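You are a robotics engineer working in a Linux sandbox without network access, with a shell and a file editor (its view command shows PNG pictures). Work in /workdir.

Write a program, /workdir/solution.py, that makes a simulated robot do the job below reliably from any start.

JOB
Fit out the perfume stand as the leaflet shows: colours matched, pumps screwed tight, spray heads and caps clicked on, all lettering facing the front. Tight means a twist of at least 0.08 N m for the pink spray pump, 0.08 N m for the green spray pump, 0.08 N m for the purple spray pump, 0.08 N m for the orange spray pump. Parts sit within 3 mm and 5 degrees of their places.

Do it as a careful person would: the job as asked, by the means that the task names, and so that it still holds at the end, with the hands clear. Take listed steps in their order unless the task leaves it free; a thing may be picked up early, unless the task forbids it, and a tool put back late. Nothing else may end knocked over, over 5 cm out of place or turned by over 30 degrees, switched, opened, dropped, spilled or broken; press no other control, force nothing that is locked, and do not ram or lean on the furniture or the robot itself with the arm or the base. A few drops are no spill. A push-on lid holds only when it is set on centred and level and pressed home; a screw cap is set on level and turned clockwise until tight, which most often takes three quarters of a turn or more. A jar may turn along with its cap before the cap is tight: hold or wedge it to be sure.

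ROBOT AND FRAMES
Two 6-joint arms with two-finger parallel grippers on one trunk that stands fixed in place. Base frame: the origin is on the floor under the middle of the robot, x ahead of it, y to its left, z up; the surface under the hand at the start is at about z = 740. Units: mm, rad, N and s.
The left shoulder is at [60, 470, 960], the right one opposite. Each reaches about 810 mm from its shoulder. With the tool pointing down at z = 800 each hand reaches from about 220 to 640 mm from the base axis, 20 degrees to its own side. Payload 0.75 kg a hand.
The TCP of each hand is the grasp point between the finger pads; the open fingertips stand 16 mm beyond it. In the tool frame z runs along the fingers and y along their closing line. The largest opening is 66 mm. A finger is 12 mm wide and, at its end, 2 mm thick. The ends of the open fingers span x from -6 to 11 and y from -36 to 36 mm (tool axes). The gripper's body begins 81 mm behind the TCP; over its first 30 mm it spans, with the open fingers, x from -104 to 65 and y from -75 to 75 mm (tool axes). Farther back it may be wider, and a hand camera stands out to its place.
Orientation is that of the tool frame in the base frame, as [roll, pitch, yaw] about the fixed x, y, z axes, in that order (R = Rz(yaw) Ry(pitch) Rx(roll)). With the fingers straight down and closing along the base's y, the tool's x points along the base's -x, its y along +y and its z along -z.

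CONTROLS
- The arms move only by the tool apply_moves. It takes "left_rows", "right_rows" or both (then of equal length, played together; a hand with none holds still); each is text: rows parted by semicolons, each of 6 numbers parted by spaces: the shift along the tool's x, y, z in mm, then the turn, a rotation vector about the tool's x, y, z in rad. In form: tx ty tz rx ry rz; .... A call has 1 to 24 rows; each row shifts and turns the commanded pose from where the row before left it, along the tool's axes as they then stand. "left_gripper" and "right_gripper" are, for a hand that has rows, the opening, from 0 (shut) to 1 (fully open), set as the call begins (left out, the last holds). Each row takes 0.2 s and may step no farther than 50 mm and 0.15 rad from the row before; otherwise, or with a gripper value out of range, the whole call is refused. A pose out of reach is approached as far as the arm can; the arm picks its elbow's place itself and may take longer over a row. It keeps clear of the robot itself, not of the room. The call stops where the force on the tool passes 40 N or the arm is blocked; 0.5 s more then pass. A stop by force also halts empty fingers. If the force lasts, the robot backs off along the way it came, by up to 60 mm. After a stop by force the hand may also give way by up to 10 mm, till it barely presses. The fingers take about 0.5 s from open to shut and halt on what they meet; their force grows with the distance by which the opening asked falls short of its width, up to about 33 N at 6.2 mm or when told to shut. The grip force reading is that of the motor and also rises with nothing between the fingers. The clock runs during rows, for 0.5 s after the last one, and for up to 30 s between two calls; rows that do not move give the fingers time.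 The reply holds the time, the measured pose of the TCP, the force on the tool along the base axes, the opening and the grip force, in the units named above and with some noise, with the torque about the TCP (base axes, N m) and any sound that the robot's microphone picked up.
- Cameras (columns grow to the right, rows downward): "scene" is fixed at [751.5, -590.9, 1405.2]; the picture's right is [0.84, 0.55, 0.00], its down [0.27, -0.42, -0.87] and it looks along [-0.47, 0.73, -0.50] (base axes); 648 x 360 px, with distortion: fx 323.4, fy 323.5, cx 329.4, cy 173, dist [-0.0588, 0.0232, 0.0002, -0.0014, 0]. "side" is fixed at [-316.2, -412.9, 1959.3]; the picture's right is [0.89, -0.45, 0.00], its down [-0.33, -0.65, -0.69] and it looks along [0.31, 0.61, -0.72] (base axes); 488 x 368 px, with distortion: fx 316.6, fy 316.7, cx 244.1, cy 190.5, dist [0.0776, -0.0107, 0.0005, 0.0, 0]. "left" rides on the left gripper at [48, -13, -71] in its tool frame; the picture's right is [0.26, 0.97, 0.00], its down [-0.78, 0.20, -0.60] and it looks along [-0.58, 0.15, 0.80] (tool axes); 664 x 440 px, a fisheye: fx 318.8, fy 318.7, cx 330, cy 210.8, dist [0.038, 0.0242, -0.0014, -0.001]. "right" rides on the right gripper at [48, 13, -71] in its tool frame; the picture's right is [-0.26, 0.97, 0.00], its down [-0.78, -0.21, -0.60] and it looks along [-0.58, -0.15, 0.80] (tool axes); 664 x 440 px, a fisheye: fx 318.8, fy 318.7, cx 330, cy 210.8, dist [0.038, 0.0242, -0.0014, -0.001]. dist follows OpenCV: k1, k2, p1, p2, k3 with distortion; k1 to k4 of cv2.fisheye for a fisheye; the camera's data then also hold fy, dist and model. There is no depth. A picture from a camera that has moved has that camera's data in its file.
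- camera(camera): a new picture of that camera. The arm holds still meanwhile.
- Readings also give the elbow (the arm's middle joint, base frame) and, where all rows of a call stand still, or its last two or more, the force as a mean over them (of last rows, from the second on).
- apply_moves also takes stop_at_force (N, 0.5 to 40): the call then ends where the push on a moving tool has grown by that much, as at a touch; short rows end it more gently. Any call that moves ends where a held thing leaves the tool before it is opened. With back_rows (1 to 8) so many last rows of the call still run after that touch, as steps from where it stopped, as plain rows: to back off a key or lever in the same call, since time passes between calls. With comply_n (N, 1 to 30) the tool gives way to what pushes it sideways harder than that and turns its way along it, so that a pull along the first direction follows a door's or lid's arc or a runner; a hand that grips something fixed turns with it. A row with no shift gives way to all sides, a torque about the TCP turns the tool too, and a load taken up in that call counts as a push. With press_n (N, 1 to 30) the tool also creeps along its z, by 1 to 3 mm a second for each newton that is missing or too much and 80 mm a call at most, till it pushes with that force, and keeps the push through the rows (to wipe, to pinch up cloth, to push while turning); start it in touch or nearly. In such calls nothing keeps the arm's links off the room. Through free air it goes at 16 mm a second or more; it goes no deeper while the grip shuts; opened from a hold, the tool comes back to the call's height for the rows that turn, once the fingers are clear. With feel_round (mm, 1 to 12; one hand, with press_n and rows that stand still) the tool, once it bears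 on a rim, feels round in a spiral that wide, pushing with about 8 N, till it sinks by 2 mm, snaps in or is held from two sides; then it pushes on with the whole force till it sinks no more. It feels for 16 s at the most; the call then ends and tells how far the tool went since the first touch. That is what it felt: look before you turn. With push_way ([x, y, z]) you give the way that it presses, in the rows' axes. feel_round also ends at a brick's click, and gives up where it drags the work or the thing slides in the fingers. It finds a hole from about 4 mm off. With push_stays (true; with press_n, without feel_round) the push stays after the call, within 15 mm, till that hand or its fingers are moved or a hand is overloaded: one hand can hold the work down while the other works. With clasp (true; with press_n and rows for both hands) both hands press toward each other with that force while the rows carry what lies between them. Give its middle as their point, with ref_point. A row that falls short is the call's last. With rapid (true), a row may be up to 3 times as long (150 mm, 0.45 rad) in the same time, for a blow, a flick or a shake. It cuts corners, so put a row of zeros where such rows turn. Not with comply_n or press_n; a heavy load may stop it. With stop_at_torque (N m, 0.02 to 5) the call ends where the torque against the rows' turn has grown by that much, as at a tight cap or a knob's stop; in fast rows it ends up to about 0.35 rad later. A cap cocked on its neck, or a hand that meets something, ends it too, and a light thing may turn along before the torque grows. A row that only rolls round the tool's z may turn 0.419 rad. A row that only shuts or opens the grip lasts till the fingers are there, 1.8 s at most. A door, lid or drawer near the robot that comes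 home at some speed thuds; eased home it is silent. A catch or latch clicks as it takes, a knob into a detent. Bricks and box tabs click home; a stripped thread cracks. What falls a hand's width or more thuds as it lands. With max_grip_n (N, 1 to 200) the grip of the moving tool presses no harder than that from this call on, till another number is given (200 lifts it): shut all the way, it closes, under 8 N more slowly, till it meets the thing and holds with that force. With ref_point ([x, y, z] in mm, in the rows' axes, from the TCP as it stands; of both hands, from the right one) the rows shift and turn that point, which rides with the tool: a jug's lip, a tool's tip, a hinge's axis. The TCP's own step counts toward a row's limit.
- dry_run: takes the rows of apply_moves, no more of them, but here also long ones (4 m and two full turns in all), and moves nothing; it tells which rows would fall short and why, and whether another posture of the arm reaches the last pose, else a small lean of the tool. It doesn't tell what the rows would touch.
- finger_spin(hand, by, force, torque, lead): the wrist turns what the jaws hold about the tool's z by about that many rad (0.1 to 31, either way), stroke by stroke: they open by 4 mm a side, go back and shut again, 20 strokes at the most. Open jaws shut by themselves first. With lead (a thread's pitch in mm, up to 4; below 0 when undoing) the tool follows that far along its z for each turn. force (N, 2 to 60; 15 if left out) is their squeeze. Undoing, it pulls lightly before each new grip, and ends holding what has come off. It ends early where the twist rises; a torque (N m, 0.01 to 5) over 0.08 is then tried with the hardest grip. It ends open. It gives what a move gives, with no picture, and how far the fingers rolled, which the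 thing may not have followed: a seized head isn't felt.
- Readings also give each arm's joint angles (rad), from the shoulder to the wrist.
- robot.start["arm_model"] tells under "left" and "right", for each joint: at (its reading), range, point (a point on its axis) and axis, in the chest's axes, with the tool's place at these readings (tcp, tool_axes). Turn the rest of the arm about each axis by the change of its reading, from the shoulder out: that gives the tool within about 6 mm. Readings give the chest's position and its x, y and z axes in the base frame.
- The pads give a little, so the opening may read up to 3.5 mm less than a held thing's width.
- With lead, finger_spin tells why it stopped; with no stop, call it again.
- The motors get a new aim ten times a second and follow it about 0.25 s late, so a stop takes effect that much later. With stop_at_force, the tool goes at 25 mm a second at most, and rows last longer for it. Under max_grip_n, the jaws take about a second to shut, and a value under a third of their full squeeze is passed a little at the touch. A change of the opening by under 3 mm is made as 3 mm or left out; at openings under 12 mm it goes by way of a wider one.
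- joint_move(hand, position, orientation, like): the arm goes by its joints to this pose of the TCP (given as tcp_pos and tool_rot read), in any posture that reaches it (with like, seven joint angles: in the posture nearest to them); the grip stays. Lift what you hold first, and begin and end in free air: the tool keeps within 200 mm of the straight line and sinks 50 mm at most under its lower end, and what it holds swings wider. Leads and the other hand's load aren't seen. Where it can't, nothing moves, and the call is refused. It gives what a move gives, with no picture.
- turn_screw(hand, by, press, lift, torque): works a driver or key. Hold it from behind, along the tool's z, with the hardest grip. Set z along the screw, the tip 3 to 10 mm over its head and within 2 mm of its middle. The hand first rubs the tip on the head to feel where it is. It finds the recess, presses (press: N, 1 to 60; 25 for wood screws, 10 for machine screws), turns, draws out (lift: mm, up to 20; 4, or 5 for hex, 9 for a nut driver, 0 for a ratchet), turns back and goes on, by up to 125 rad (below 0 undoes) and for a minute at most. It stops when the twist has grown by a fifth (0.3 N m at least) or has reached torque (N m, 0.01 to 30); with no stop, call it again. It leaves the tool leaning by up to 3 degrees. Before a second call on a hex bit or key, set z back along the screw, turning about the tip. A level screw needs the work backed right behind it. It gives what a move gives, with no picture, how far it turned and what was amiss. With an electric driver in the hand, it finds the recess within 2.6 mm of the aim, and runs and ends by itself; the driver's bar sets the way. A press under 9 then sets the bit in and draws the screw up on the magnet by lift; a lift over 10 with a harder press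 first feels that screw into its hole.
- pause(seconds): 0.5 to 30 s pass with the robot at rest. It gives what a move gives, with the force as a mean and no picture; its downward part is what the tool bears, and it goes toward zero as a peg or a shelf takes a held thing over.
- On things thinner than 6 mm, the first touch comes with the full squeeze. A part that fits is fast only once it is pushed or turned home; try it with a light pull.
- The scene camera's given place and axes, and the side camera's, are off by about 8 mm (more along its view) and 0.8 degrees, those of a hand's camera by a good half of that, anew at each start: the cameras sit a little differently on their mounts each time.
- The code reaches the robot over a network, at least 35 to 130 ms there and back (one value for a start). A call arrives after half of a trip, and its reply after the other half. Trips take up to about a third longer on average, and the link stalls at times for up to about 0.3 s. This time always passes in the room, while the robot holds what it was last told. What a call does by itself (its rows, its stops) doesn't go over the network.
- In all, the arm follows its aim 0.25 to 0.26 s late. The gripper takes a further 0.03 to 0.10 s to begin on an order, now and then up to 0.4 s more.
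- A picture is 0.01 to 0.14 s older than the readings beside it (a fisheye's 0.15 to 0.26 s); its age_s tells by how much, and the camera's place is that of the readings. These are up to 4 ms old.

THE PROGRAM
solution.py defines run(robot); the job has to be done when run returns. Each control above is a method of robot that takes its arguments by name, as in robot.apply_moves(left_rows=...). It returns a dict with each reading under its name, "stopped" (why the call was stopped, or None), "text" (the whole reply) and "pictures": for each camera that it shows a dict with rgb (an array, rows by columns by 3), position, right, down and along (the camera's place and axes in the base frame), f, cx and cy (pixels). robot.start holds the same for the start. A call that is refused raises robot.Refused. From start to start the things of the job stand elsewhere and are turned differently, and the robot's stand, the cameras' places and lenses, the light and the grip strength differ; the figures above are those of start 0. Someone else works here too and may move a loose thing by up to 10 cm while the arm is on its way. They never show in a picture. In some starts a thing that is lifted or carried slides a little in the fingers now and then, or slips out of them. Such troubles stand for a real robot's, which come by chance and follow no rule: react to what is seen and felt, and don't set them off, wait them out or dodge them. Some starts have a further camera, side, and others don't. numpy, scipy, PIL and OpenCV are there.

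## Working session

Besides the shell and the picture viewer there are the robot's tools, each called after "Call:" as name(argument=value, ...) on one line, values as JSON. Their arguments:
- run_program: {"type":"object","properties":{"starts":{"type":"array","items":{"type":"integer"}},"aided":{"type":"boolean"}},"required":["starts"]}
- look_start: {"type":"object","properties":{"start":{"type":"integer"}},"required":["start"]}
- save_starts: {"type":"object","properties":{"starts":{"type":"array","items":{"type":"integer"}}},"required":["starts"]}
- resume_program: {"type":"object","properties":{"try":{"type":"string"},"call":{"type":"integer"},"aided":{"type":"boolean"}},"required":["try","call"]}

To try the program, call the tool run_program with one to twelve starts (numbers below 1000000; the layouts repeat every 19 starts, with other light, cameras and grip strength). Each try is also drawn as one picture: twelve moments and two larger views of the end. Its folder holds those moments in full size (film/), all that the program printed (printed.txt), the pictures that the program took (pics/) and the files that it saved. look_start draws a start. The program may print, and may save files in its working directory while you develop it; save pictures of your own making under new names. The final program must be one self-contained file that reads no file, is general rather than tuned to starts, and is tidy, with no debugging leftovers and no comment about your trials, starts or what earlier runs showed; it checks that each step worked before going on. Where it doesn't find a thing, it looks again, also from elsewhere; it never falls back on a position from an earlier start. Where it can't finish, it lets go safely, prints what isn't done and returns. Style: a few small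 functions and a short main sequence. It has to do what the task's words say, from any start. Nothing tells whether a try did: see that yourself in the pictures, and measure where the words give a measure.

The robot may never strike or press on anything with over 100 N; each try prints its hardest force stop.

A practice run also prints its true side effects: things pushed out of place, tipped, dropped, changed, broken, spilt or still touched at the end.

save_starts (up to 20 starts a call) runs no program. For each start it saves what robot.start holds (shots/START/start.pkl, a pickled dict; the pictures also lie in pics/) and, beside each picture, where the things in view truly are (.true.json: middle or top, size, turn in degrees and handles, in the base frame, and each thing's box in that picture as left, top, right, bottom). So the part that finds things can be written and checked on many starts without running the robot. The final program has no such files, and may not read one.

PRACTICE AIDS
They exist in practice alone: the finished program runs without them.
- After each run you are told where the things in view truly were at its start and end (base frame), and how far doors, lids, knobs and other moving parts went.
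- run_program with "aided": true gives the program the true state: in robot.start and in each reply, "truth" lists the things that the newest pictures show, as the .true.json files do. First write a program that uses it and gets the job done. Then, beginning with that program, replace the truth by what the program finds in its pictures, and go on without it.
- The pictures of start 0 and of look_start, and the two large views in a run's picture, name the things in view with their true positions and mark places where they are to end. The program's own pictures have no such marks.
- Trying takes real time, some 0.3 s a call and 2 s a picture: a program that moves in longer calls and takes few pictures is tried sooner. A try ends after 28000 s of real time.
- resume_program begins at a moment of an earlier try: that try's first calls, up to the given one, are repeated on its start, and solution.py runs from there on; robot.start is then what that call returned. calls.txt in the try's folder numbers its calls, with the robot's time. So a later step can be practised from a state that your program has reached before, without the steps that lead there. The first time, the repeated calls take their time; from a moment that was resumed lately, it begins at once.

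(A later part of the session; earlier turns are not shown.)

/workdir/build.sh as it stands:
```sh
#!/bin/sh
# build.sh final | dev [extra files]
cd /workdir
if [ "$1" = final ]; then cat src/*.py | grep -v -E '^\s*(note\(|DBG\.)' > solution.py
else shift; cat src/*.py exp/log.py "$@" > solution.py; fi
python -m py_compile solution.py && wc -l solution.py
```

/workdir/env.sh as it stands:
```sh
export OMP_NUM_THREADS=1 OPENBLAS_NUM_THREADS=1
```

Call:
run_program(starts=[361,362,364,365,366,368,369,370,371,372,373,376], aided=true)

```text
start 361: the program ran to its end; ended at 1667 s after 1027 calls; force stops 2, the hardest at 42 N; side effects: none; picture: runs/038_start361/film.png
truly, at the start (base frame, mm): tester stand middle [395.0, 93.0, 755.0], turned 110.0 degrees; pink perfume bottle middle [543.0, 401.0, 775.0], turned -121.0 degrees; green perfume bottle middle [356.0, 369.0, 783.0], turned -77.0 degrees; purple perfume bottle middle [479.0, 330.0, 783.0], turned 9.0 degrees; orange perfume bottle middle [368.0, 310.0, 783.0], turned -134.0 degrees; name plate middle [315.0, 358.0, 760.0], turned -91.0 degrees; pink spray pump middle [490.0, -137.0, 791.0], turned -90.0 degrees; pink spray head middle [350.0, -227.0, 755.0], turned -90.0 degrees; pink perfume cap middle [415.0, -182.0, 767.0], turned -90.0 degrees; green spray pump middle [490.0, -227.0, 791.0], turned -90.0 degrees; green spray head middle [350.0, -92.0, 755.0], turned -90.0 degrees; green perfume cap middle [415.0, -137.0, 767.0], turned -90.0 degrees; purple spray pump middle [490.0, -92.0, 791.0], turned -90.0 degrees; purple spray head middle [350.0, -182.0, 755.0], turned -90.0 degrees; purple perfume cap middle [415.0, -227.0, 767.0], turned -90.0 degrees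; orange spray pump middle [490.0, -182.0, 791.0], turned -90.0 degrees
truly, at the end (base frame, mm): tester stand middle [395.0, 93.0, 755.0], turned 110.0 degrees; pink perfume bottle middle [413.0, 8.0, 785.0], turned 110.0 degrees; green perfume bottle middle [395.0, 62.0, 785.0], turned 110.0 degrees; purple perfume bottle middle [375.0, 116.0, 785.0], turned 109.0 degrees; orange perfume bottle middle [356.0, 170.0, 785.0], turned 110.0 degrees; name plate middle [422.0, 103.0, 772.0], turned 110.0 degrees; pink spray pump middle [413.0, 8.0, 798.0], turned 98.0 degrees; pink perfume cap middle [413.0, 8.0, 829.0], turned -89.0 degrees; green spray pump middle [395.0, 62.0, 798.0], turned 127.0 degrees; green perfume cap middle [395.0, 62.0, 829.0], turned -96.0 degrees; purple spray pump middle [375.0, 116.0, 798.0], turned 131.0 degrees; purple perfume cap middle [375.0, 116.0, 829.0], turned -27.0 degrees; orange perfume cap middle [356.0, 170.0, 829.0], turned -120.0 degrees; bottle board middle [396.0, 357.0, 748.0], turned -91.0 degrees; blue towel middle [426.0, -636.0, 745.0], its own corners [[421.0, -691.0, 748.0], [291.0, -805.0, 743.0], [533.0, -807.0, 743.0], [579.0, -509.0, 743.0]], 72% lying open; pump board middle [411.0, -184.0, 771.0], turned -88.0 degrees
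dropped
flipped
the right arm was stopped in row 3 (right hand): the force on the tool passed its limit at 42 N (the readings are from after the stop); the commanded pose is now the measured one
the right hand did not get to its place
the purple cap is not where it was
the orange cap is not where it was
the right arm was stopped in row 3 (right hand): the force on the tool passed its limit at 40 N (the readings are from after the stop); the commanded pose is now the measured one
the green cap does not go into its seat
the fingers did not close well on the purple cap
the purple cap is not where it was
Not done: nothing

start 362: the program ran to its end; ended at 1500 s after 913 calls; force stops 0; side effects: none; picture: runs/038_start362/film.png
truly, at the start (base frame, mm): tester stand middle [416.0, 142.0, 755.0], turned -108.0 degrees; pink perfume bottle middle [561.0, 455.0, 775.0], turned 112.0 degrees; green perfume bottle middle [415.0, 447.0, 783.0], turned -123.0 degrees; purple perfume bottle middle [453.0, 358.0, 783.0], turned -132.0 degrees; orange perfume bottle middle [346.0, 313.0, 783.0], turned -26.0 degrees; name plate middle [277.0, 388.0, 760.0], turned -95.0 degrees; pink spray pump middle [440.0, -87.0, 791.0], turned -90.0 degrees; pink spray head middle [300.0, -177.0, 755.0], turned -90.0 degrees; pink perfume cap middle [365.0, -132.0, 767.0], turned -90.0 degrees; green spray pump middle [440.0, -177.0, 791.0], turned -90.0 degrees; green spray head middle [300.0, -42.0, 755.0], turned -90.0 degrees; green perfume cap middle [365.0, -87.0, 767.0], turned -90.0 degrees; purple spray pump middle [440.0, -42.0, 791.0], turned -90.0 degrees; purple spray head middle [300.0, -132.0, 755.0], turned -90.0 degrees; purple perfume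 cap middle [365.0, -177.0, 767.0], turned -90.0 degrees; orange spray pump middle [440.0, -132.0, 791.0], turned -90.0 degrees
truly, at the end (base frame, mm): tester stand middle [416.0, 142.0, 755.0], turned -108.0 degrees; pink perfume bottle middle [453.0, 219.0, 785.0], turned -109.0 degrees; green perfume bottle middle [435.0, 165.0, 785.0], turned -108.0 degrees; purple perfume bottle middle [417.0, 111.0, 785.0], turned -108.0 degrees; orange perfume bottle middle [399.0, 57.0, 785.0], turned -109.0 degrees; name plate middle [388.0, 150.0, 772.0], turned -109.0 degrees; pink spray pump middle [453.0, 219.0, 798.0], turned 70.0 degrees; pink perfume cap middle [453.0, 219.0, 829.0], turned -98.0 degrees; green spray pump middle [435.0, 165.0, 798.0], turned 161.0 degrees; green perfume cap middle [435.0, 165.0, 829.0], turned -71.0 degrees; purple spray pump middle [417.0, 111.0, 798.0], turned 97.0 degrees; purple perfume cap middle [417.0, 111.0, 829.0], turned -18.0 degrees; orange spray pump middle [399.0, 57.0, 798.0], turned 103.0 degrees; orange perfume cap middle [399.0, 57.0, 829.0], turned -83.0 degrees; blue towel middle [376.0, -586.0, 745.0], its own corners [[371.0, -641.0, 748.0], [241.0, -755.0, 743.0], [483.0, -757.0, 743.0], [529.0, -459.0, 743.0]], 72% lying open; bottle board middle [360.0, 382.0, 748.0], turned -94.0 degrees
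dropped
the purple bottle is not where it was
flipped
the green head is not where it was
Not done: nothing

start 364: the program ran to its end; ended at 1676 s after 1038 calls; force stops 6, the hardest at 46 N; side effects: none; picture: runs/038_start364/film.png
truly, at the start (base frame, mm): tester stand middle [323.0, -9.0, 755.0], turned -113.0 degrees; pink perfume bottle middle [481.0, 287.0, 775.0], turned 153.0 degrees; green perfume bottle middle [269.0, 273.0, 783.0], turned 46.0 degrees; purple perfume bottle middle [394.0, 189.0, 783.0], turned -95.0 degrees; orange perfume bottle middle [248.0, 102.0, 756.0], turned -22.0 degrees; name plate middle [235.0, 231.0, 760.0], turned -86.0 degrees; pink spray pump middle [390.0, -238.0, 791.0], turned -90.0 degrees; pink spray head middle [249.0, -346.0, 755.0], turned -115.0 degrees; pink perfume cap middle [315.0, -283.0, 767.0], turned -90.0 degrees; green spray pump middle [390.0, -328.0, 791.0], turned -90.0 degrees; green spray head middle [250.0, -193.0, 755.0], turned -90.0 degrees; green perfume cap middle [315.0, -238.0, 767.0], turned -90.0 degrees; purple spray pump middle [390.0, -193.0, 791.0], turned -90.0 degrees; purple spray head middle [250.0, -283.0, 755.0], turned -90.0 degrees; purple perfume cap middle [315.0, -328.0, 767.0], turned -90.0 degrees; orange spray pump middle [390.0, -283.0, 791.0], turned -90.0 degrees
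truly, at the end (base frame, mm): tester stand middle [324.0, -11.0, 755.0], turned -114.0 degrees; pink perfume bottle middle [369.0, 63.0, 785.0], turned -114.0 degrees; green perfume bottle middle [346.0, 11.0, 785.0], turned -114.0 degrees; purple perfume bottle middle [322.0, -41.0, 785.0], turned -114.0 degrees; orange perfume bottle middle [300.0, -93.0, 785.0], turned -114.0 degrees; name plate middle [298.0, 2.0, 772.0], turned -114.0 degrees; pink spray pump middle [369.0, 63.0, 798.0], turned 126.0 degrees; pink perfume cap middle [369.0, 63.0, 829.0], turned -130.0 degrees; green spray pump middle [346.0, 11.0, 798.0], turned 127.0 degrees; green perfume cap middle [346.0, 11.0, 829.0], turned -70.0 degrees; purple spray pump middle [322.0, -41.0, 798.0], turned 110.0 degrees; purple perfume cap middle [322.0, -41.0, 829.0], turned -51.0 degrees; orange spray pump middle [300.0, -93.0, 798.0], turned 124.0 degrees; orange perfume cap middle [300.0, -93.0, 829.0], turned -77.0 degrees; pump board middle [319.0, -260.0, 771.0], turned -90.0 degrees; blue towel middle [326.0, -736.0, 745.0], its own corners [[320.0, -791.0, 748.0], [191.0, -905.0, 743.0], [433.0, -907.0, 743.0], [479.0, -609.0, 743.0]], 72% lying open
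dropped
the left arm was stopped in row 4 (left hand): the force on the tool passed its limit at 40 N (the readings are from after the stop); the commanded pose is now the measured one
the left arm was stopped in row 4 (left hand): the force on the tool passed its limit at 41 N (the readings are from after the stop); the commanded pose is now the measured one
the left arm was stopped in row 4 (left hand): the force on the tool passed its limit at 40 N (the readings are from after the stop); the commanded pose is now the measured one
the left arm was stopped in row 4 (left hand): the force on the tool passed its limit at 40 N (the readings are from after the stop); the commanded pose is now the measured one
the right arm was stopped in row 1 (right hand): the force on the tool passed its limit at 40 N (the readings are from after the stop); the commanded pose is now the measured one
flipped
the green head does not go into its seat
the right arm was stopped in row 1 (right hand): the force on the tool passed its limit at 46 N (the readings are from after the stop); the commanded pose is now the measured one
Not done: nothing

start 365: the program ran to its end; ended at 1406 s after 866 calls; force stops 0; side effects: none; picture: runs/038_start365/film.png
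truly, at the start (base frame, mm): tester stand middle [320.0, -74.0, 755.0], turned -90.0 degrees; pink perfume bottle middle [411.0, 70.0, 775.0], turned -166.0 degrees; green perfume bottle middle [344.0, 259.0, 783.0], turned 49.0 degrees; purple perfume bottle middle [397.0, 147.0, 783.0], turned -95.0 degrees; orange perfume bottle middle [298.0, 179.0, 783.0], turned -176.0 degrees; name plate middle [216.0, 220.0, 760.0], turned -98.0 degrees; pink spray pump middle [375.0, -290.0, 791.0], turned -93.0 degrees; pink spray head middle [231.0, -373.0, 755.0], turned -93.0 degrees; pink perfume cap middle [298.0, -331.0, 767.0], turned -93.0 degrees; green spray pump middle [371.0, -380.0, 791.0], turned -93.0 degrees; green spray head middle [237.0, -238.0, 755.0], turned -93.0 degrees; green perfume cap middle [300.0, -286.0, 767.0], turned -93.0 degrees; purple spray pump middle [377.0, -245.0, 791.0], turned -93.0 degrees; purple spray head middle [233.0, -328.0, 755.0], turned -93.0 degrees; purple perfume cap middle [296.0, -376.0, 767.0], turned -93.0 degrees; orange spray pump middle [373.0, -335.0, 791.0], turned -93.0 degrees
truly, at the end (base frame, mm): tester stand middle [320.0, -74.0, 755.0], turned -90.0 degrees; pink perfume bottle middle [330.0, 11.0, 785.0], turned -90.0 degrees; green perfume bottle middle [330.0, -46.0, 785.0], turned -90.0 degrees; purple perfume bottle middle [331.0, -103.0, 785.0], turned -91.0 degrees; orange perfume bottle middle [331.0, -160.0, 785.0], turned -89.0 degrees; name plate middle [291.0, -75.0, 772.0], turned -90.0 degrees; pink spray pump middle [330.0, 11.0, 798.0], turned 120.0 degrees; pink perfume cap middle [330.0, 11.0, 829.0], turned -83.0 degrees; green spray pump middle [330.0, -46.0, 798.0],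 turned 138.0 degrees; green perfume cap middle [330.0, -46.0, 829.0], turned 8.0 degrees; purple spray pump middle [331.0, -103.0, 798.0], turned 114.0 degrees; purple perfume cap middle [331.0, -103.0, 829.0], turned -47.0 degrees; orange spray pump middle [331.0, -160.0, 798.0], turned 117.0 degrees; orange perfume cap middle [331.0, -160.0, 829.0], turned 139.0 degrees; pump board middle [302.0, -307.0, 771.0], turned -93.0 degrees; blue towel middle [326.0, -786.0, 745.0], its own corners [[320.0, -841.0, 748.0], [191.0, -955.0, 743.0], [433.0, -957.0, 743.0], [479.0, -659.0, 743.0]], 72% lying open
dropped
things are not as they seemed
flipped
Not done: nothing

start 366: the program ran to its end; ended at 1897 s after 1131 calls; force stops 0; side effects: none; picture: runs/038_start366/film.png
truly, at the start (base frame, mm): tester stand middle [367.0, 44.0, 755.0], turned -95.0 degrees; pink perfume bottle middle [490.0, 370.0, 756.0], turned 100.0 degrees; green perfume bottle middle [280.0, 343.0, 783.0], turned -80.0 degrees; purple perfume bottle middle [425.0, 235.0, 783.0], turned 143.0 degrees; orange perfume bottle middle [278.0, 187.0, 756.0], turned -24.0 degrees; name plate middle [236.0, 309.0, 760.0], turned -91.0 degrees; pink spray pump middle [384.0, -175.0, 791.0], turned -88.0 degrees; pink spray head middle [236.0, -276.0, 755.0], turned -38.0 degrees; pink perfume cap middle [310.0, -222.0, 767.0], turned -88.0 degrees; green spray pump middle [387.0, -265.0, 791.0], turned -88.0 degrees; green spray head middle [243.0, -134.0, 755.0], turned -88.0 degrees; green perfume cap middle [309.0, -177.0, 767.0], turned -88.0 degrees; purple spray pump middle [383.0, -130.0, 791.0], turned -88.0 degrees; purple spray head middle [245.0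, -224.0, 755.0], turned -88.0 degrees; purple perfume cap middle [312.0, -267.0, 767.0], turned -88.0 degrees; orange spray pump middle [385.0, -220.0, 791.0], turned -88.0 degrees
truly, at the end (base frame, mm): tester stand middle [367.0, 44.0, 755.0], turned -95.0 degrees; pink perfume bottle middle [385.0, 128.0, 785.0], turned -95.0 degrees; green perfume bottle middle [380.0, 71.0, 785.0], turned -95.0 degrees; purple perfume bottle middle [375.0, 14.0, 785.0], turned -95.0 degrees; orange perfume bottle middle [371.0, -42.0, 785.0], turned -95.0 degrees; name plate middle [338.0, 46.0, 772.0], turned -95.0 degrees; pink spray pump middle [385.0, 128.0, 798.0], turned 167.0 degrees; pink perfume cap middle [385.0, 128.0, 829.0], turned -127.0 degrees; green spray pump middle [380.0, 71.0, 798.0], turned 73.0 degrees; green spray head middle [380.0, 71.0, 835.0], turned -161.0 degrees; green perfume cap middle [444.0, 2.0, 759.0], turned -130.0 degrees; purple spray pump middle [375.0, 14.0, 798.0], turned 92.0 degrees; purple perfume cap middle [375.0, 14.0, 829.0], turned -73.0 degrees; orange spray pump middle [371.0, -42.0, 798.0], turned 107.0 degrees; orange perfume cap middle [371.0, -42.0, 829.0], turned -91.0 degrees; bottle board middle [320.0, 308.0, 748.0], turned -90.0 degrees
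dropped
the right arm was stopped in row 1 (right hand): the held thing left the tool; the commanded pose is now the measured one
the orange bottle has slid to the fingertips
the right hand finds no free way
flipped
the green cap cannot be carried to its place
the purple cap is not where it was
the green cap cannot be carried to its place
the green cap cannot be carried to its place
the green cap cannot be carried to its place
the green cap cannot be carried to its place
the green cap cannot be carried to its place
the green cap cannot be carried to its place
Not done: green cap

start 368: the program ran to its end; ended at 1567 s after 950 calls; force stops 0; side effects: none; picture: runs/038_start368/film.png
truly, at the start (base frame, mm): tester stand middle [413.0, 46.0, 755.0], turned -83.0 degrees; pink perfume bottle middle [519.0, 353.0, 783.0], turned 125.0 degrees; green perfume bottle middle [465.0, 271.0, 783.0], turned -88.0 degrees; purple perfume bottle middle [582.0, 318.0, 756.0], turned -136.0 degrees; orange perfume bottle middle [394.0, 267.0, 783.0], turned -74.0 degrees; name plate middle [335.0, 290.0, 760.0], turned -90.0 degrees; pink spray pump middle [488.0, -182.0, 791.0], turned -90.0 degrees; pink spray head middle [348.0, -271.0, 755.0], turned -90.0 degrees; pink perfume cap middle [413.0, -227.0, 767.0], turned -90.0 degrees; green spray pump middle [488.0, -272.0, 791.0], turned -90.0 degrees; green spray head middle [349.0, -136.0, 755.0], turned -90.0 degrees; green perfume cap middle [413.0, -182.0, 767.0], turned -90.0 degrees; purple spray pump middle [489.0, -137.0, 791.0], turned -90.0 degrees; purple spray head middle [348.0, -226.0, 755.0], turned -90.0 degrees; purple perfume cap middle [413.0, -272.0, 767.0], turned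 -90.0 degrees; orange spray pump middle [488.0, -227.0, 791.0], turned -90.0 degrees
truly, at the end (base frame, mm): tester stand middle [412.0, 46.0, 755.0], turned -83.0 degrees; pink perfume bottle middle [413.0, 132.0, 785.0], turned -84.0 degrees; green perfume bottle middle [420.0, 76.0, 785.0], turned -84.0 degrees; purple perfume bottle middle [426.0, 19.0, 785.0], turned -83.0 degrees; orange perfume bottle middle [433.0, -38.0, 785.0], turned -84.0 degrees; name plate middle [383.0, 44.0, 772.0], turned -83.0 degrees; pink spray pump middle [413.0, 132.0, 798.0], turned 168.0 degrees; pink perfume cap middle [413.0, 132.0, 829.0], turned -97.0 degrees; green spray pump middle [420.0, 76.0, 798.0], turned 157.0 degrees; green perfume cap middle [420.0, 76.0, 829.0], turned -3.0 degrees; purple spray pump middle [426.0, 19.0, 798.0], turned 98.0 degrees; purple perfume cap middle [426.0, 19.0, 829.0], turned -128.0 degrees; orange spray pump middle [433.0, -38.0, 798.0], turned 119.0 degrees; orange perfume cap middle [433.0, -38.0, 829.0], turned -96.0 degrees; blue towel middle [426.0, -686.0, 745.0], its own corners [[420.0, -741.0, 748.0], [291.0, -855.0, 743.0], [533.0, -857.0, 743.0], [579.0, -559.0, 743.0]], 72% lying open; bottle board middle [419.0, 290.0, 748.0], turned -90.0 degrees
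dropped
the purple bottle does not go into its rest
the purple bottle does not go into its rest
the purple bottle does not go into its seat
the purple bottle does not go into its rest
dropped
the fingers did not close well on the green cap
Not done: nothing

start 369: the program ran to its end; ended at 1777 s after 1059 calls; force stops 1, the hardest at 43 N; side effects: none; picture: runs/038_start369/film.png
truly, at the start (base frame, mm): tester stand middle [427.0, 81.0, 755.0], turned -74.0 degrees; pink perfume bottle middle [608.0, 402.0, 775.0], turned -72.0 degrees; green perfume bottle middle [404.0, 401.0, 783.0], turned -104.0 degrees; purple perfume bottle middle [509.0, 216.0, 756.0], turned 94.0 degrees; orange perfume bottle middle [404.0, 266.0, 783.0], turned 111.0 degrees; name plate middle [331.0, 339.0, 760.0], turned -89.0 degrees; pink spray pump middle [490.0, -137.0, 791.0], turned -90.0 degrees; pink spray head middle [366.0, -238.0, 755.0], turned 59.0 degrees; pink perfume cap middle [415.0, -182.0, 767.0], turned -90.0 degrees; green spray pump middle [490.0, -227.0, 791.0], turned -90.0 degrees; green spray head middle [350.0, -92.0, 755.0], turned -90.0 degrees; green perfume cap middle [415.0, -137.0, 767.0], turned -90.0 degrees; purple spray pump middle [490.0, -92.0, 791.0], turned -90.0 degrees; purple spray head middle [350.0, -182.0, 755.0], turned -90.0 degrees; purple perfume cap middle [415.0, -227.0, 767.0], turned -90.0 degrees; orange spray pump middle [490.0, -182.0, 791.0], turned -90.0 degrees
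truly, at the end (base frame, mm): tester stand middle [424.0, 81.0, 755.0], turned -72.0 degrees; pink perfume bottle middle [408.0, 166.0, 785.0], turned -73.0 degrees; green perfume bottle middle [425.0, 112.0, 785.0], turned -72.0 degrees; purple perfume bottle middle [443.0, 57.0, 785.0], turned -72.0 degrees; orange perfume bottle middle [460.0, 3.0, 785.0], turned -73.0 degrees; name plate middle [396.0, 73.0, 772.0], turned -72.0 degrees; pink spray pump middle [408.0, 166.0, 798.0], turned 165.0 degrees; pink perfume cap middle [408.0, 166.0, 829.0], turned -46.0 degrees; green spray pump middle [425.0, 112.0, 798.0], turned 169.0 degrees; green perfume cap middle [425.0, 112.0, 829.0], turned -24.0 degrees; purple spray pump middle [443.0, 57.0, 798.0], turned 97.0 degrees; purple perfume cap middle [443.0, 57.0, 829.0], turned -35.0 degrees; orange perfume cap middle [460.0, 3.0, 829.0], turned -94.0 degrees; bottle board middle [417.0, 341.0, 748.0], turned -89.0 degrees; blue towel middle [426.0, -636.0, 745.0], its own corners [[421.0, -691.0, 748.0], [291.0, -805.0, 743.0], [533.0, -807.0, 743.0], [579.0, -509.0, 743.0]], 72% lying open
dropped
the green bottle is not to be seen
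the left arm was stopped in row 4 (left hand): the force on the tool passed its limit at 43 N (the readings are from after the stop); the commanded pose is now the measured one
the purple bottle is not where it was
the green bottle does not go into its rest
the left arm was stopped in row 2 (left hand): the held thing left the tool; the commanded pose is now the measured one
flipped
Not done: nothing

start 370: the program ran to its end; ended at 1709 s after 1000 calls; force stops 0; side effects: none; picture: runs/038_start370/film.png
truly, at the start (base frame, mm): tester stand middle [475.0, 56.0, 755.0], turned -98.0 degrees; pink perfume bottle middle [639.0, 304.0, 775.0], turned 159.0 degrees; green perfume bottle middle [422.0, 346.0, 783.0], turned 11.0 degrees; purple perfume bottle middle [602.0, 220.0, 756.0], turned 49.0 degrees; orange perfume bottle middle [429.0, 280.0, 783.0], turned -107.0 degrees; name plate middle [366.0, 326.0, 760.0], turned -100.0 degrees; pink spray pump middle [483.0, -172.0, 761.0], turned -142.0 degrees; pink spray head middle [394.0, -261.0, 755.0], turned -160.0 degrees; pink perfume cap middle [444.0, -214.0, 767.0], turned -92.0 degrees; green spray pump middle [518.0, -261.0, 791.0], turned -92.0 degrees; green spray head middle [382.0, -122.0, 755.0], turned -92.0 degrees; green perfume cap middle [446.0, -169.0, 767.0], turned -92.0 degrees; purple spray pump middle [522.0, -126.0, 791.0], turned -92.0 degrees; purple spray head middle [379.0, -212.0, 755.0], turned -92.0 degrees; purple perfume cap middle [443.0, -259.0, 767.0], turned -92.0 degrees; orange spray pump middle [519.0, -216.0, 791.0], turned -92.0 degrees
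truly, at the end (base frame, mm): tester stand middle [475.0, 56.0, 755.0], turned -98.0 degrees; pink perfume bottle middle [498.0, 139.0, 785.0], turned -99.0 degrees; green perfume bottle middle [489.0, 82.0, 785.0], turned -98.0 degrees; purple perfume bottle middle [481.0, 25.0, 785.0], turned -98.0 degrees; orange perfume bottle middle [473.0, -31.0, 785.0], turned -99.0 degrees; name plate middle [446.0, 61.0, 772.0], turned -98.0 degrees; pink spray pump middle [498.0, 139.0, 798.0], turned -55.0 degrees; pink perfume cap middle [498.0, 139.0, 829.0], turned -70.0 degrees; green spray pump middle [489.0, 82.0, 798.0], turned 154.0 degrees; green perfume cap middle [489.0, 82.0, 829.0], turned -116.0 degrees; purple spray pump middle [481.0, 25.0, 798.0], turned 113.0 degrees; purple perfume cap middle [481.0, 25.0, 829.0], turned -22.0 degrees; orange perfume cap middle [473.0, -31.0, 829.0], turned -82.0 degrees; bottle board middle [448.0, 312.0, 748.0], turned -100.0 degrees; blue towel middle [476.0, -686.0, 745.0], its own corners [[471.0, -741.0, 748.0], [341.0, -855.0, 743.0], [583.0, -857.0, 743.0], [629.0, -558.0, 743.0]], 72% lying open; pump board middle [449.0, -193.0, 771.0], turned -92.0 degrees
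the fingers did not close well on the purple bottle
the purple bottle is not where it was
dropped
flipped
Not done: nothing

start 371: the program ran to its end; ended at 1434 s after 888 calls; force stops 0; side effects: none; picture: runs/038_start371/film.png
truly, at the start (base frame, mm): tester stand middle [316.0, 55.0, 755.0], turned -140.0 degrees; pink perfume bottle middle [401.0, 330.0, 783.0], turned 121.0 degrees; green perfume bottle middle [291.0, 401.0, 756.0], turned 167.0 degrees; purple perfume bottle middle [445.0, 247.0, 756.0], turned -89.0 degrees; orange perfume bottle middle [243.0, 300.0, 783.0], turned 79.0 degrees; name plate middle [209.0, 286.0, 760.0], turned -92.0 degrees; pink spray pump middle [390.0, -188.0, 791.0], turned -90.0 degrees; pink spray head middle [250.0, -278.0, 755.0], turned -90.0 degrees; pink perfume cap middle [315.0, -233.0, 767.0], turned -90.0 degrees; green spray pump middle [390.0, -278.0, 791.0], turned -90.0 degrees; green spray head middle [250.0, -143.0, 755.0], turned -90.0 degrees; green perfume cap middle [315.0, -188.0, 767.0], turned -90.0 degrees; purple spray pump middle [356.0, -112.0, 753.0], turned 156.0 degrees; purple spray head middle [250.0, -233.0, 755.0], turned -90.0 degrees; purple perfume cap middle [315.0, -278.0, 767.0], turned -90.0 degrees; orange spray pump middle [390.0, -233.0, 791.0], turned -90.0 degrees
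truly, at the end (base frame, mm): tester stand middle [316.0, 55.0, 755.0], turned -140.0 degrees; pink perfume bottle middle [388.0, 102.0, 785.0], turned -140.0 degrees; green perfume bottle middle [344.0, 65.0, 785.0], turned -140.0 degrees; purple perfume bottle middle [301.0, 27.0, 785.0], turned -140.0 degrees; orange perfume bottle middle [258.0, -9.0, 785.0], turned -141.0 degrees; name plate middle [297.0, 76.0, 772.0], turned -140.0 degrees; pink spray pump middle [388.0, 102.0, 798.0], turned 66.0 degrees; pink perfume cap middle [388.0, 102.0, 829.0], turned 39.0 degrees; green spray pump middle [344.0, 65.0, 798.0], turned 121.0 degrees; green perfume cap middle [344.0, 65.0, 829.0], turned -112.0 degrees; purple spray pump middle [301.0, 27.0, 798.0], turned 34.0 degrees; purple perfume cap middle [301.0, 27.0, 829.0], turned -50.0 degrees; orange spray pump middle [258.0, -9.0, 798.0], turned 127.0 degrees; orange perfume cap middle [258.0, -9.0, 829.0], turned -73.0 degrees; blue towel middle [326.0, -686.0, 745.0], its own corners [[320.0, -741.0, 748.0], [191.0, -855.0, 743.0], [433.0, -857.0, 743.0], [479.0, -559.0, 743.0]], 72% lying open; bottle board middle [292.0, 284.0, 748.0], turned -92.0 degrees
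dropped
flipped
Not done: nothing

start 372: the program ran to its end; ended at 1589 s after 961 calls; force stops 0; side effects: none; picture: runs/038_start372/film.png
truly, at the start (base frame, mm): tester stand middle [452.0, 92.0, 755.0], turned 102.0 degrees; pink perfume bottle middle [643.0, 391.0, 775.0], turned 45.0 degrees; green perfume bottle middle [376.0, 419.0, 783.0], turned -176.0 degrees; purple perfume bottle middle [491.0, 254.0, 756.0], turned -153.0 degrees; orange perfume bottle middle [383.0, 301.0, 783.0], turned -142.0 degrees; name plate middle [313.0, 327.0, 760.0], turned -74.0 degrees; pink spray pump middle [474.0, -141.0, 791.0], turned -91.0 degrees; pink spray head middle [333.0, -229.0, 755.0], turned -91.0 degrees; pink perfume cap middle [398.0, -185.0, 767.0], turned -91.0 degrees; green spray pump middle [473.0, -231.0, 791.0], turned -91.0 degrees; green spray head middle [335.0, -94.0, 755.0], turned -91.0 degrees; green perfume cap middle [399.0, -140.0, 767.0], turned -91.0 degrees; purple spray pump middle [447.0, -92.0, 763.0], turned -113.0 degrees; purple spray head middle [333.0, -184.0, 755.0], turned -91.0 degrees; purple perfume cap middle [398.0, -230.0, 767.0], turned -91.0 degrees; orange spray pump middle [473.0, -186.0, 791.0], turned -91.0 degrees
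truly, at the end (base frame, mm): tester stand middle [452.0, 92.0, 755.0], turned 102.0 degrees; pink perfume bottle middle [459.0, 6.0, 785.0], turned 102.0 degrees; green perfume bottle middle [447.0, 62.0, 785.0], turned 102.0 degrees; purple perfume bottle middle [436.0, 118.0, 785.0], turned 102.0 degrees; orange perfume bottle middle [424.0, 173.0, 785.0], turned 101.0 degrees; name plate middle [481.0, 98.0, 772.0], turned 102.0 degrees; pink spray pump middle [459.0, 6.0, 798.0], turned 91.0 degrees; pink spray head middle [459.0, 6.0, 835.0], turned -34.0 degrees; pink perfume cap middle [459.0, 6.0, 829.0], turned -104.0 degrees; green spray pump middle [447.0, 62.0, 798.0], turned 146.0 degrees; green perfume cap middle [447.0, 62.0, 829.0], turned 151.0 degrees; purple spray pump middle [436.0, 118.0, 798.0], turned -47.0 degrees; purple spray head middle [436.0, 118.0, 835.0], turned 0.0 degrees; purple perfume cap middle [436.0, 118.0, 829.0], turned 2.0 degrees; orange spray pump middle [424.0, 173.0, 798.0], turned 180.0 degrees; orange spray head middle [424.0, 173.0, 835.0], turned -98.0 degrees
dropped
the left hand did not get to its place
the right hand finds no free way
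flipped
Not done: nothing

start 373: the program ran to its end; ended at 1351 s after 850 calls; force stops 0; side effects: none; picture: runs/038_start373/film.png
truly, at the start (base frame, mm): tester stand middle [408.0, -43.0, 755.0], turned -103.0 degrees; pink perfume bottle middle [659.0, 238.0, 775.0], turned 107.0 degrees; green perfume bottle middle [415.0, 231.0, 783.0], turned -149.0 degrees; purple perfume bottle middle [476.0, 246.0, 783.0], turned -127.0 degrees; orange perfume bottle middle [355.0, 204.0, 783.0], turned -59.0 degrees; name plate middle [303.0, 200.0, 760.0], turned -94.0 degrees; pink spray pump middle [490.0, -287.0, 791.0], turned -90.0 degrees; pink spray head middle [350.0, -377.0, 755.0], turned -90.0 degrees; pink perfume cap middle [415.0, -332.0, 767.0], turned -90.0 degrees; green spray pump middle [490.0, -377.0, 791.0], turned -90.0 degrees; green spray head middle [336.0, -228.0, 755.0], turned -66.0 degrees; green perfume cap middle [415.0, -287.0, 767.0], turned -90.0 degrees; purple spray pump middle [490.0, -243.0, 791.0], turned -90.0 degrees; purple spray head middle [338.0, -346.0, 755.0], turned -33.0 degrees; purple perfume cap middle [415.0, -377.0, 767.0], turned -90.0 degrees; orange spray pump middle [490.0, -332.0, 791.0], turned -90.0 degrees
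truly, at the end (base frame, mm): tester stand middle [408.0, -44.0, 755.0], turned -103.0 degrees; pink perfume bottle middle [437.0, 38.0, 785.0], turned -103.0 degrees; green perfume bottle middle [424.0, -18.0, 785.0], turned -103.0 degrees; purple perfume bottle middle [412.0, -74.0, 785.0], turned -103.0 degrees; orange perfume bottle middle [400.0, -129.0, 785.0], turned -103.0 degrees; name plate middle [379.0, -38.0, 772.0], turned -103.0 degrees; pink spray pump middle [437.0, 38.0, 798.0], turned 121.0 degrees; pink spray head middle [437.0, 38.0, 835.0], turned -132.0 degrees; pink perfume cap middle [437.0, 38.0, 829.0], turned -124.0 degrees; green spray pump middle [424.0, -18.0, 798.0], turned 140.0 degrees; green spray head middle [424.0, -18.0, 835.0], turned 49.0 degrees; green perfume cap middle [424.0, -18.0, 829.0], turned -93.0 degrees; purple spray pump middle [412.0, -74.0, 798.0], turned 107.0 degrees; purple spray head middle [412.0, -74.0, 835.0], turned -15.0 degrees; purple perfume cap middle [412.0, -74.0, 829.0], turned -60.0 degrees; orange spray pump middle [400.0, -129.0, 798.0], turned 121.0 degrees
dropped
the pink bottle has slid to the fingertips
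flipped
Not done: nothing

start 376: the program ran to its end; ended at 1596 s after 958 calls; force stops 0; side effects: none; picture: runs/038_start376/film.png
truly, at the start (base frame, mm): tester stand middle [512.0, 140.0, 755.0], turned -105.0 degrees; pink perfume bottle middle [572.0, 391.0, 783.0], turned 131.0 degrees; green perfume bottle middle [436.0, 464.0, 783.0], turned -70.0 degrees; purple perfume bottle middle [637.0, 382.0, 756.0], turned -100.0 degrees; orange perfume bottle middle [465.0, 341.0, 783.0], turned 143.0 degrees; name plate middle [395.0, 396.0, 760.0], turned -83.0 degrees; pink spray pump middle [540.0, -88.0, 791.0], turned -90.0 degrees; pink spray head middle [381.0, -197.0, 755.0], turned -116.0 degrees; pink perfume cap middle [465.0, -133.0, 767.0], turned -90.0 degrees; green spray pump middle [540.0, -178.0, 791.0], turned -90.0 degrees; green spray head middle [400.0, -43.0, 755.0], turned -90.0 degrees; green perfume cap middle [465.0, -88.0, 767.0], turned -90.0 degrees; purple spray pump middle [540.0, -43.0, 791.0], turned -90.0 degrees; purple spray head middle [400.0, -133.0, 755.0], turned -90.0 degrees; purple perfume cap middle [465.0, -178.0, 767.0], turned -90.0 degrees; orange spray pump middle [540.0, -133.0, 791.0], turned -90.0 degrees
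truly, at the end (base frame, mm): tester stand middle [512.0, 140.0, 755.0], turned -105.0 degrees; pink perfume bottle middle [544.0, 220.0, 785.0], turned -106.0 degrees; green perfume bottle middle [529.0, 164.0, 785.0], turned -105.0 degrees; purple perfume bottle middle [515.0, 110.0, 785.0], turned -106.0 degrees; orange perfume bottle middle [500.0, 55.0, 785.0], turned -105.0 degrees; name plate middle [484.0, 147.0, 772.0], turned -105.0 degrees; pink spray pump middle [544.0, 220.0, 798.0], turned 37.0 degrees; pink perfume cap middle [544.0, 220.0, 829.0], turned -51.0 degrees; green spray pump middle [529.0, 164.0, 798.0], turned 150.0 degrees; green perfume cap middle [529.0, 164.0, 829.0], turned -135.0 degrees; purple spray pump middle [515.0, 110.0, 798.0], turned 58.0 degrees; purple perfume cap middle [515.0, 110.0, 829.0], turned -49.0 degrees; orange spray pump middle [500.0, 55.0, 798.0], turned 137.0 degrees; orange perfume cap middle [500.0, 55.0, 829.0], turned -85.0 degrees; bottle board middle [478.0, 407.0, 748.0], turned -83.0 degrees; blue towel middle [476.0, -586.0, 745.0], its own corners [[470.0, -641.0, 748.0], [341.0, -755.0, 743.0], [583.0, -757.0, 743.0], [629.0, -459.0, 743.0]], 72% lying open
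things are not as they seemed
dropped
flipped
Not done: nothing
```

```bash
cd /workdir && . ./env.sh && ./build.sh final && cmp solution.py v/final_ctx16c.py && echo "final build in place"; for n in 366 361; do echo "== $n"; grep -E "HOOK|FLIP|DROP|TRANSFER .* cap|TROUBLE|ASIDE|identify green cap" runs/038_start$n/trace.txt | tail -n +2 | cut -c1-150 | head -32; done
```

```text
1969 solution.py
final build in place
== 366
c59 t106 v28 HOOK (orange bottle) green cap
c208 t372 v61 DROP orange bottle [287.45 221.89 785.95]
c208 t372 v61 TROUBLE dropped 
c277 t499 v75 TROUBLE the right arm was stopped in row 1 (right hand): the held thing left the tool; the commanded pose is now the measured one 
c282 t504 v76 TROUBLE the orange bottle has slid to the fingertips 
c666 t1114 v139 TROUBLE the right hand finds no free way 
c816 t1369 v170 TRANSFER pink cap right lean [40.01 39.97] True [382.65 128.93 811.21]
c858 t1426 v178 FLIP green cap right [39.98 50.  ] [ 400.78 -252.88  814.1 ] 0.00
c896 t1483 v182 FLIP green cap right [59.16 30.  ] [440.   0. 740.] 1.00
c916 t1515 v185 TROUBLE flipped 
c931 t1547 v190 identify green cap ([441.85   2.61 781.12] [ 0.  0. -1.]) [3.5 0.5]
c931 t1547 v190 TROUBLE the green cap cannot be carried to its place 
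c944 t1572 v195 identify green cap ([441.64   2.44 780.95] [-0. -0. -1.]) [4.5 0.5]
c944 t1572 v195 TRANSFER purple cap right lean [4.99 4.94] True [372.21  14.23 812.46]
c949 t1582 v197 TROUBLE the purple cap is not where it was 
c963 t1609 v202 TRANSFER purple cap right lean [4.99 4.94] True [372.21  14.23 812.46]
c991 t1648 v207 TRANSFER orange cap right lean [0.06 0.01] True [368.61 -41.9  811.2 ]
c1017 t1682 v212 TROUBLE the green cap cannot be carried to its place 
c1031 t1713 v217 identify green cap ([441.74   2.53 781.11] [-0.  0. -1.]) [4.5 0.5]
c1031 t1713 v217 TROUBLE the green cap cannot be carried to its place 
c1044 t1737 v222 identify green cap ([441.66   2.64 781.78] [-0.  0. -1.]) [3.5 0.5]
c1044 t1737 v222 TROUBLE the green cap cannot be carried to its place 
c1057 t1763 v227 identify green cap ([441.75   2.57 781.06] [ 0.  0. -1.]) [3.5 0.5]
c1057 t1763 v227 TROUBLE the green cap cannot be carried to its place 
c1070 t1787 v232 identify green cap ([441.81   2.33 780.98] [ 0. -0. -1.]) [4.5 0.5]
c1070 t1787 v232 TROUBLE the green cap cannot be carried to its place 
c1083 t1812 v237 identify green cap ([441.85   2.45 780.85] [ 0. -0. -1.]) [4.5 0.5]
c1083 t1812 v237 TROUBLE the green cap cannot be carried to its place 
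c1096 t1837 v242 identify green cap ([441.61   2.68 781.48] [ 0.  0. -1.]) [3.5 0.5]
== 361
c59 t104 v28 HOOK (green bottle) green cap
c104 t200 v38 DROP green bottle [362.64 345.28 836.8 ]
c104 t200 v38 TROUBLE dropped 
c559 t938 v117 TRANSFER pink cap right lean [10.01 10.01] True [414.25  10.15 809.18]
c587 t979 v122 FLIP green cap right [39.99 50.  ] [ 481.2  -186.71  814.1 ] 0.00
c608 t1016 v125 FLIP green cap right [59.74 30.  ] [290. -85. 740.] 1.00
c628 t1050 v128 TROUBLE flipped 
c643 t1078 v133 identify green cap ([290.25 -84.17 780.55] [-0.  0. -1.]) [4.5 0.5]
c643 t1078 v133 TRANSFER green cap right lean [40.05 50.  ] False [ 481.2  -186.71  814.1 ]
c651 t1096 v135 TROUBLE the right arm was stopped in row 3 (right hand): the force on the tool passed its limit at 42 N (the readings are from after t
c654 t1100 v135 TRANSFER purple cap right lean [30.03 29.98] True [374.61 117.35 810.08]
c663 t1117 v137 TROUBLE the right hand did not get to its place 
c666 t1121 v137 TRANSFER purple cap right lean [29.99 29.98] True [374.61 117.35 810.08]
c670 t1125 v139 TROUBLE the purple cap is not where it was 
c684 t1152 v144 TRANSFER orange cap right lean [39.99 40.  ] True [355.22 170.72 810.06]
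c688 t1160 v146 TROUBLE the orange cap is not where it was 
c702 t1185 v151 TRANSFER orange cap left lean [30.   30.03] True [355.22 170.72 810.06]
c736 t1235 v156 TRANSFER green cap right lean [40.04 50.  ] False [ 481.2  -186.71  814.1 ]
c745 t1254 v158 TROUBLE the right arm was stopped in row 3 (right hand): the force on the tool passed its limit at 40 N (the readings are from after t
c748 t1258 v158 TRANSFER green cap right lean [40.05 50.  ] False [ 481.2  -186.71  814.1 ]
c769 t1288 v162 TRANSFER green cap right lean [59.65 30.02] True [394.98  62.74 808.95]
c863 t1405 v179 TROUBLE the green cap does not go into its seat 
c885 t1440 v185 identify green cap ([356.43 -25.95 738.88] [-0. -0.  1.]) [ 0.5 -5.5]
c885 t1440 v185 TRANSFER purple cap right lean [30.13 60.  ] False [ 491.16 -112.48  801.  ]
c895 t1459 v187 TROUBLE the fingers did not close well on the purple cap 
c898 t1464 v187 TRANSFER purple cap right lean [30.25 60.  ] False [ 491.16 -112.48  801.  ]
c902 t1469 v189 TROUBLE the purple cap is not where it was 
c915 t1492 v194 TRANSFER green cap left lean [10.04 10.04] True [394.81  64.33 810.24]
c942 t1531 v199 TRANSFER purple cap right lean [39.79 50.  ] False [260.  40. 740.]
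c964 t1569 v202 TRANSFER purple cap left lean [5.39 4.99] True [375.45 116.98 809.65]
```

```bash
cd /workdir && for n in 364 369; do echo "== $n"; grep -E "DROP|TRANSFER .* bottle|TROUBLE|ASIDE|FLIP|TRANSFER green head" runs/038_start$n/trace.txt | cut -c1-140 | head -30; done; grep -B9 -m1 "TROUBLE.*limit" runs/038_start364/trace.txt | cut -c1-170
```

```text
== 364
c63 t141 v30 TRANSFER pink bottle left lean [0.12 0.  ] True [368.01  66.01 750.  ]
c92 t181 v37 TRANSFER green bottle left lean [0.05 0.  ] True [344.59  14.4  749.57]
c122 t227 v44 TRANSFER purple bottle left lean [5.09 5.  ] True [322.28 -38.41 750.15]
c135 t245 v46 DROP purple bottle [337.96  76.71 848.68]
c135 t245 v46 TROUBLE dropped 
c149 t273 v51 TRANSFER purple bottle left lean [30.1 30. ] False [450.   65.9 755.9]
c157 t291 v53 TROUBLE the left arm was stopped in row 4 (left hand): the force on the tool passed its limit at 40 N (the readings are from a
c162 t298 v54 TRANSFER orange bottle left lean [1.24 0.  ] False [435.   69.1 755.9]
c182 t332 v57 TRANSFER orange bottle right lean [39.66 50.  ] True [299.65 -90.72 750.15]
c258 t437 v73 TRANSFER purple bottle left lean [30.05 30.  ] False [450.   65.9 755.9]
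c266 t456 v75 TROUBLE the left arm was stopped in row 4 (left hand): the force on the tool passed its limit at 41 N (the readings are from a
c269 t461 v75 TRANSFER purple bottle left lean [30.2 30. ] False [450.   65.9 755.9]
c276 t473 v77 TROUBLE the left arm was stopped in row 4 (left hand): the force on the tool passed its limit at 40 N (the readings are from a
c279 t478 v77 TRANSFER purple bottle left lean [29.92 30.  ] False [450.   65.9 755.9]
c286 t491 v79 TROUBLE the left arm was stopped in row 4 (left hand): the force on the tool passed its limit at 40 N (the readings are from a
c289 t496 v79 TRANSFER purple bottle left lean [30.12 30.  ] False [450.   65.9 755.9]
c309 t528 v82 TRANSFER purple bottle left lean [39.88 50.  ] False [435. 360. 740.]
c330 t568 v85 TRANSFER purple bottle left lean [ 9.34 10.  ] True [321.95 -38.33 750.49]
c593 t986 v121 TROUBLE the right arm was stopped in row 1 (right hand): the force on the tool passed its limit at 40 N (the readings are fro
c621 t1026 v126 FLIP green head right [29.99 60.  ] [ 397.29 -306.92  807.2 ] 0.00
c641 t1063 v129 FLIP green head right [49.49 40.  ] [495.   0. 740.] 1.00
c663 t1098 v133 TROUBLE flipped 
c678 t1130 v138 TRANSFER green head right lean [40. 50.] False [ 397.29 -306.92  807.2 ]
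c699 t1175 v141 TRANSFER green head right lean [59.31 30.04] True [346.08  12.76 828.34]
c760 t1255 v154 TROUBLE the green head does not go into its seat 
c835 t1360 v171 TRANSFER green head right lean [40.01 50.  ] False [ 397.29 -306.92  807.2 ]
c856 t1398 v174 TRANSFER green head right lean [59.38 30.01] True [346.97  11.86 826.7 ]
c889 t1453 v181 TROUBLE the right arm was stopped in row 1 (right hand): the force on the tool passed its limit at 46 N (the readings are fr
== 369
c59 t104 v28 TRANSFER pink bottle left lean [29.99 30.  ] True [412.05 171.97 750.  ]
c88 t178 v35 TRANSFER green bottle left lean [0.18 0.  ] True [428.44 118.63 749.32]
c101 t198 v37 DROP green bottle [451.44 205.25 854.28]
c101 t198 v37 TROUBLE dropped 
c140 t264 v54 TROUBLE the green bottle is not to be seen 
c143 t271 v54 TRANSFER purple bottle left lean [30.52 60.  ] False [240.  90. 740.]
c152 t292 v56 TROUBLE the left arm was stopped in row 4 (left hand): the force on the tool passed its limit at 43 N (the readings are from a
c155 t296 v56 TRANSFER purple bottle left lean [30.22 60.  ] False [590. 520. 740.]
c159 t304 v58 TROUBLE the purple bottle is not where it was 
c175 t335 v64 TRANSFER orange bottle left lean [20.01 20.  ] True [462.13   9.72 749.32]
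c231 t418 v80 TRANSFER green bottle left lean [2.5 0. ] False [225.45 220.2  755.9 ]
c260 t468 v84 TROUBLE the green bottle does not go into its rest 
c284 t509 v90 TRANSFER green bottle left lean [1.26 0.  ] False [604.55 545.2  755.9 ]
c304 t546 v93 TRANSFER green bottle left lean [29.98 60.  ] False [590. 520. 740.]
c325 t589 v96 TRANSFER green bottle left lean [0.27 0.  ] True [426.78 118.   750.1 ]
c360 t644 v105 TRANSFER purple bottle left lean [1.5 0. ] False [445.45 495.2  755.9 ]
c379 t675 v108 TRANSFER purple bottle left lean [39.6 50. ] False [460. 470. 740.]
c399 t712 v111 TRANSFER purple bottle left lean [4.67 5.  ] True [442.75  63.78 749.26]
c655 t1150 v145 TROUBLE the left arm was stopped in row 2 (left hand): the held thing left the tool; the commanded pose is now the measured 
c720 t1250 v155 TRANSFER green head left lean [20.01 20.01] True [425.47 117.7  828.05]
c841 t1422 v178 FLIP green cap right [39.99 50.  ] [ 483.82 -181.83  814.1 ] 0.00
c863 t1464 v181 FLIP green cap right [61. 30.] [360.   0. 740.] 1.00
c884 t1499 v184 TROUBLE flipped 
c131 t239 v46 grip 31.30 22.40
c135 t245 v46 DROP purple bottle [337.96  76.71 848.68]
c135 t245 v46 TROUBLE dropped 
c149 t273 v51 identify purple bottle ([373.13 129.8  755.61] [-0.98  0.18 -0.  ]) [ 4.    0.    0.   -0.02]
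c149 t273 v51 plan 29.90
c149 t273 v51 TRANSFER purple bottle left lean [30.1 30. ] False [450.   65.9 755.9]
c154 t285 v53 locate purple bottle [-0.64  0.55  0.12] [ 0.52 -0.05 -0.14] 1.35
c156 t289 v53 lead [ 0.04  1.71 21.77]
c157 t291 v53 TEXT stopped in row 4 (left hand): the force on the tool passed its limit at 40 N (the readings are from after the stop); the commanded pose is now the meas
c157 t291 v53 TROUBLE the left arm was stopped in row 4 (left hand): the force on the tool passed its limit at 40 N (the readings are from after the stop); the commanded 
```

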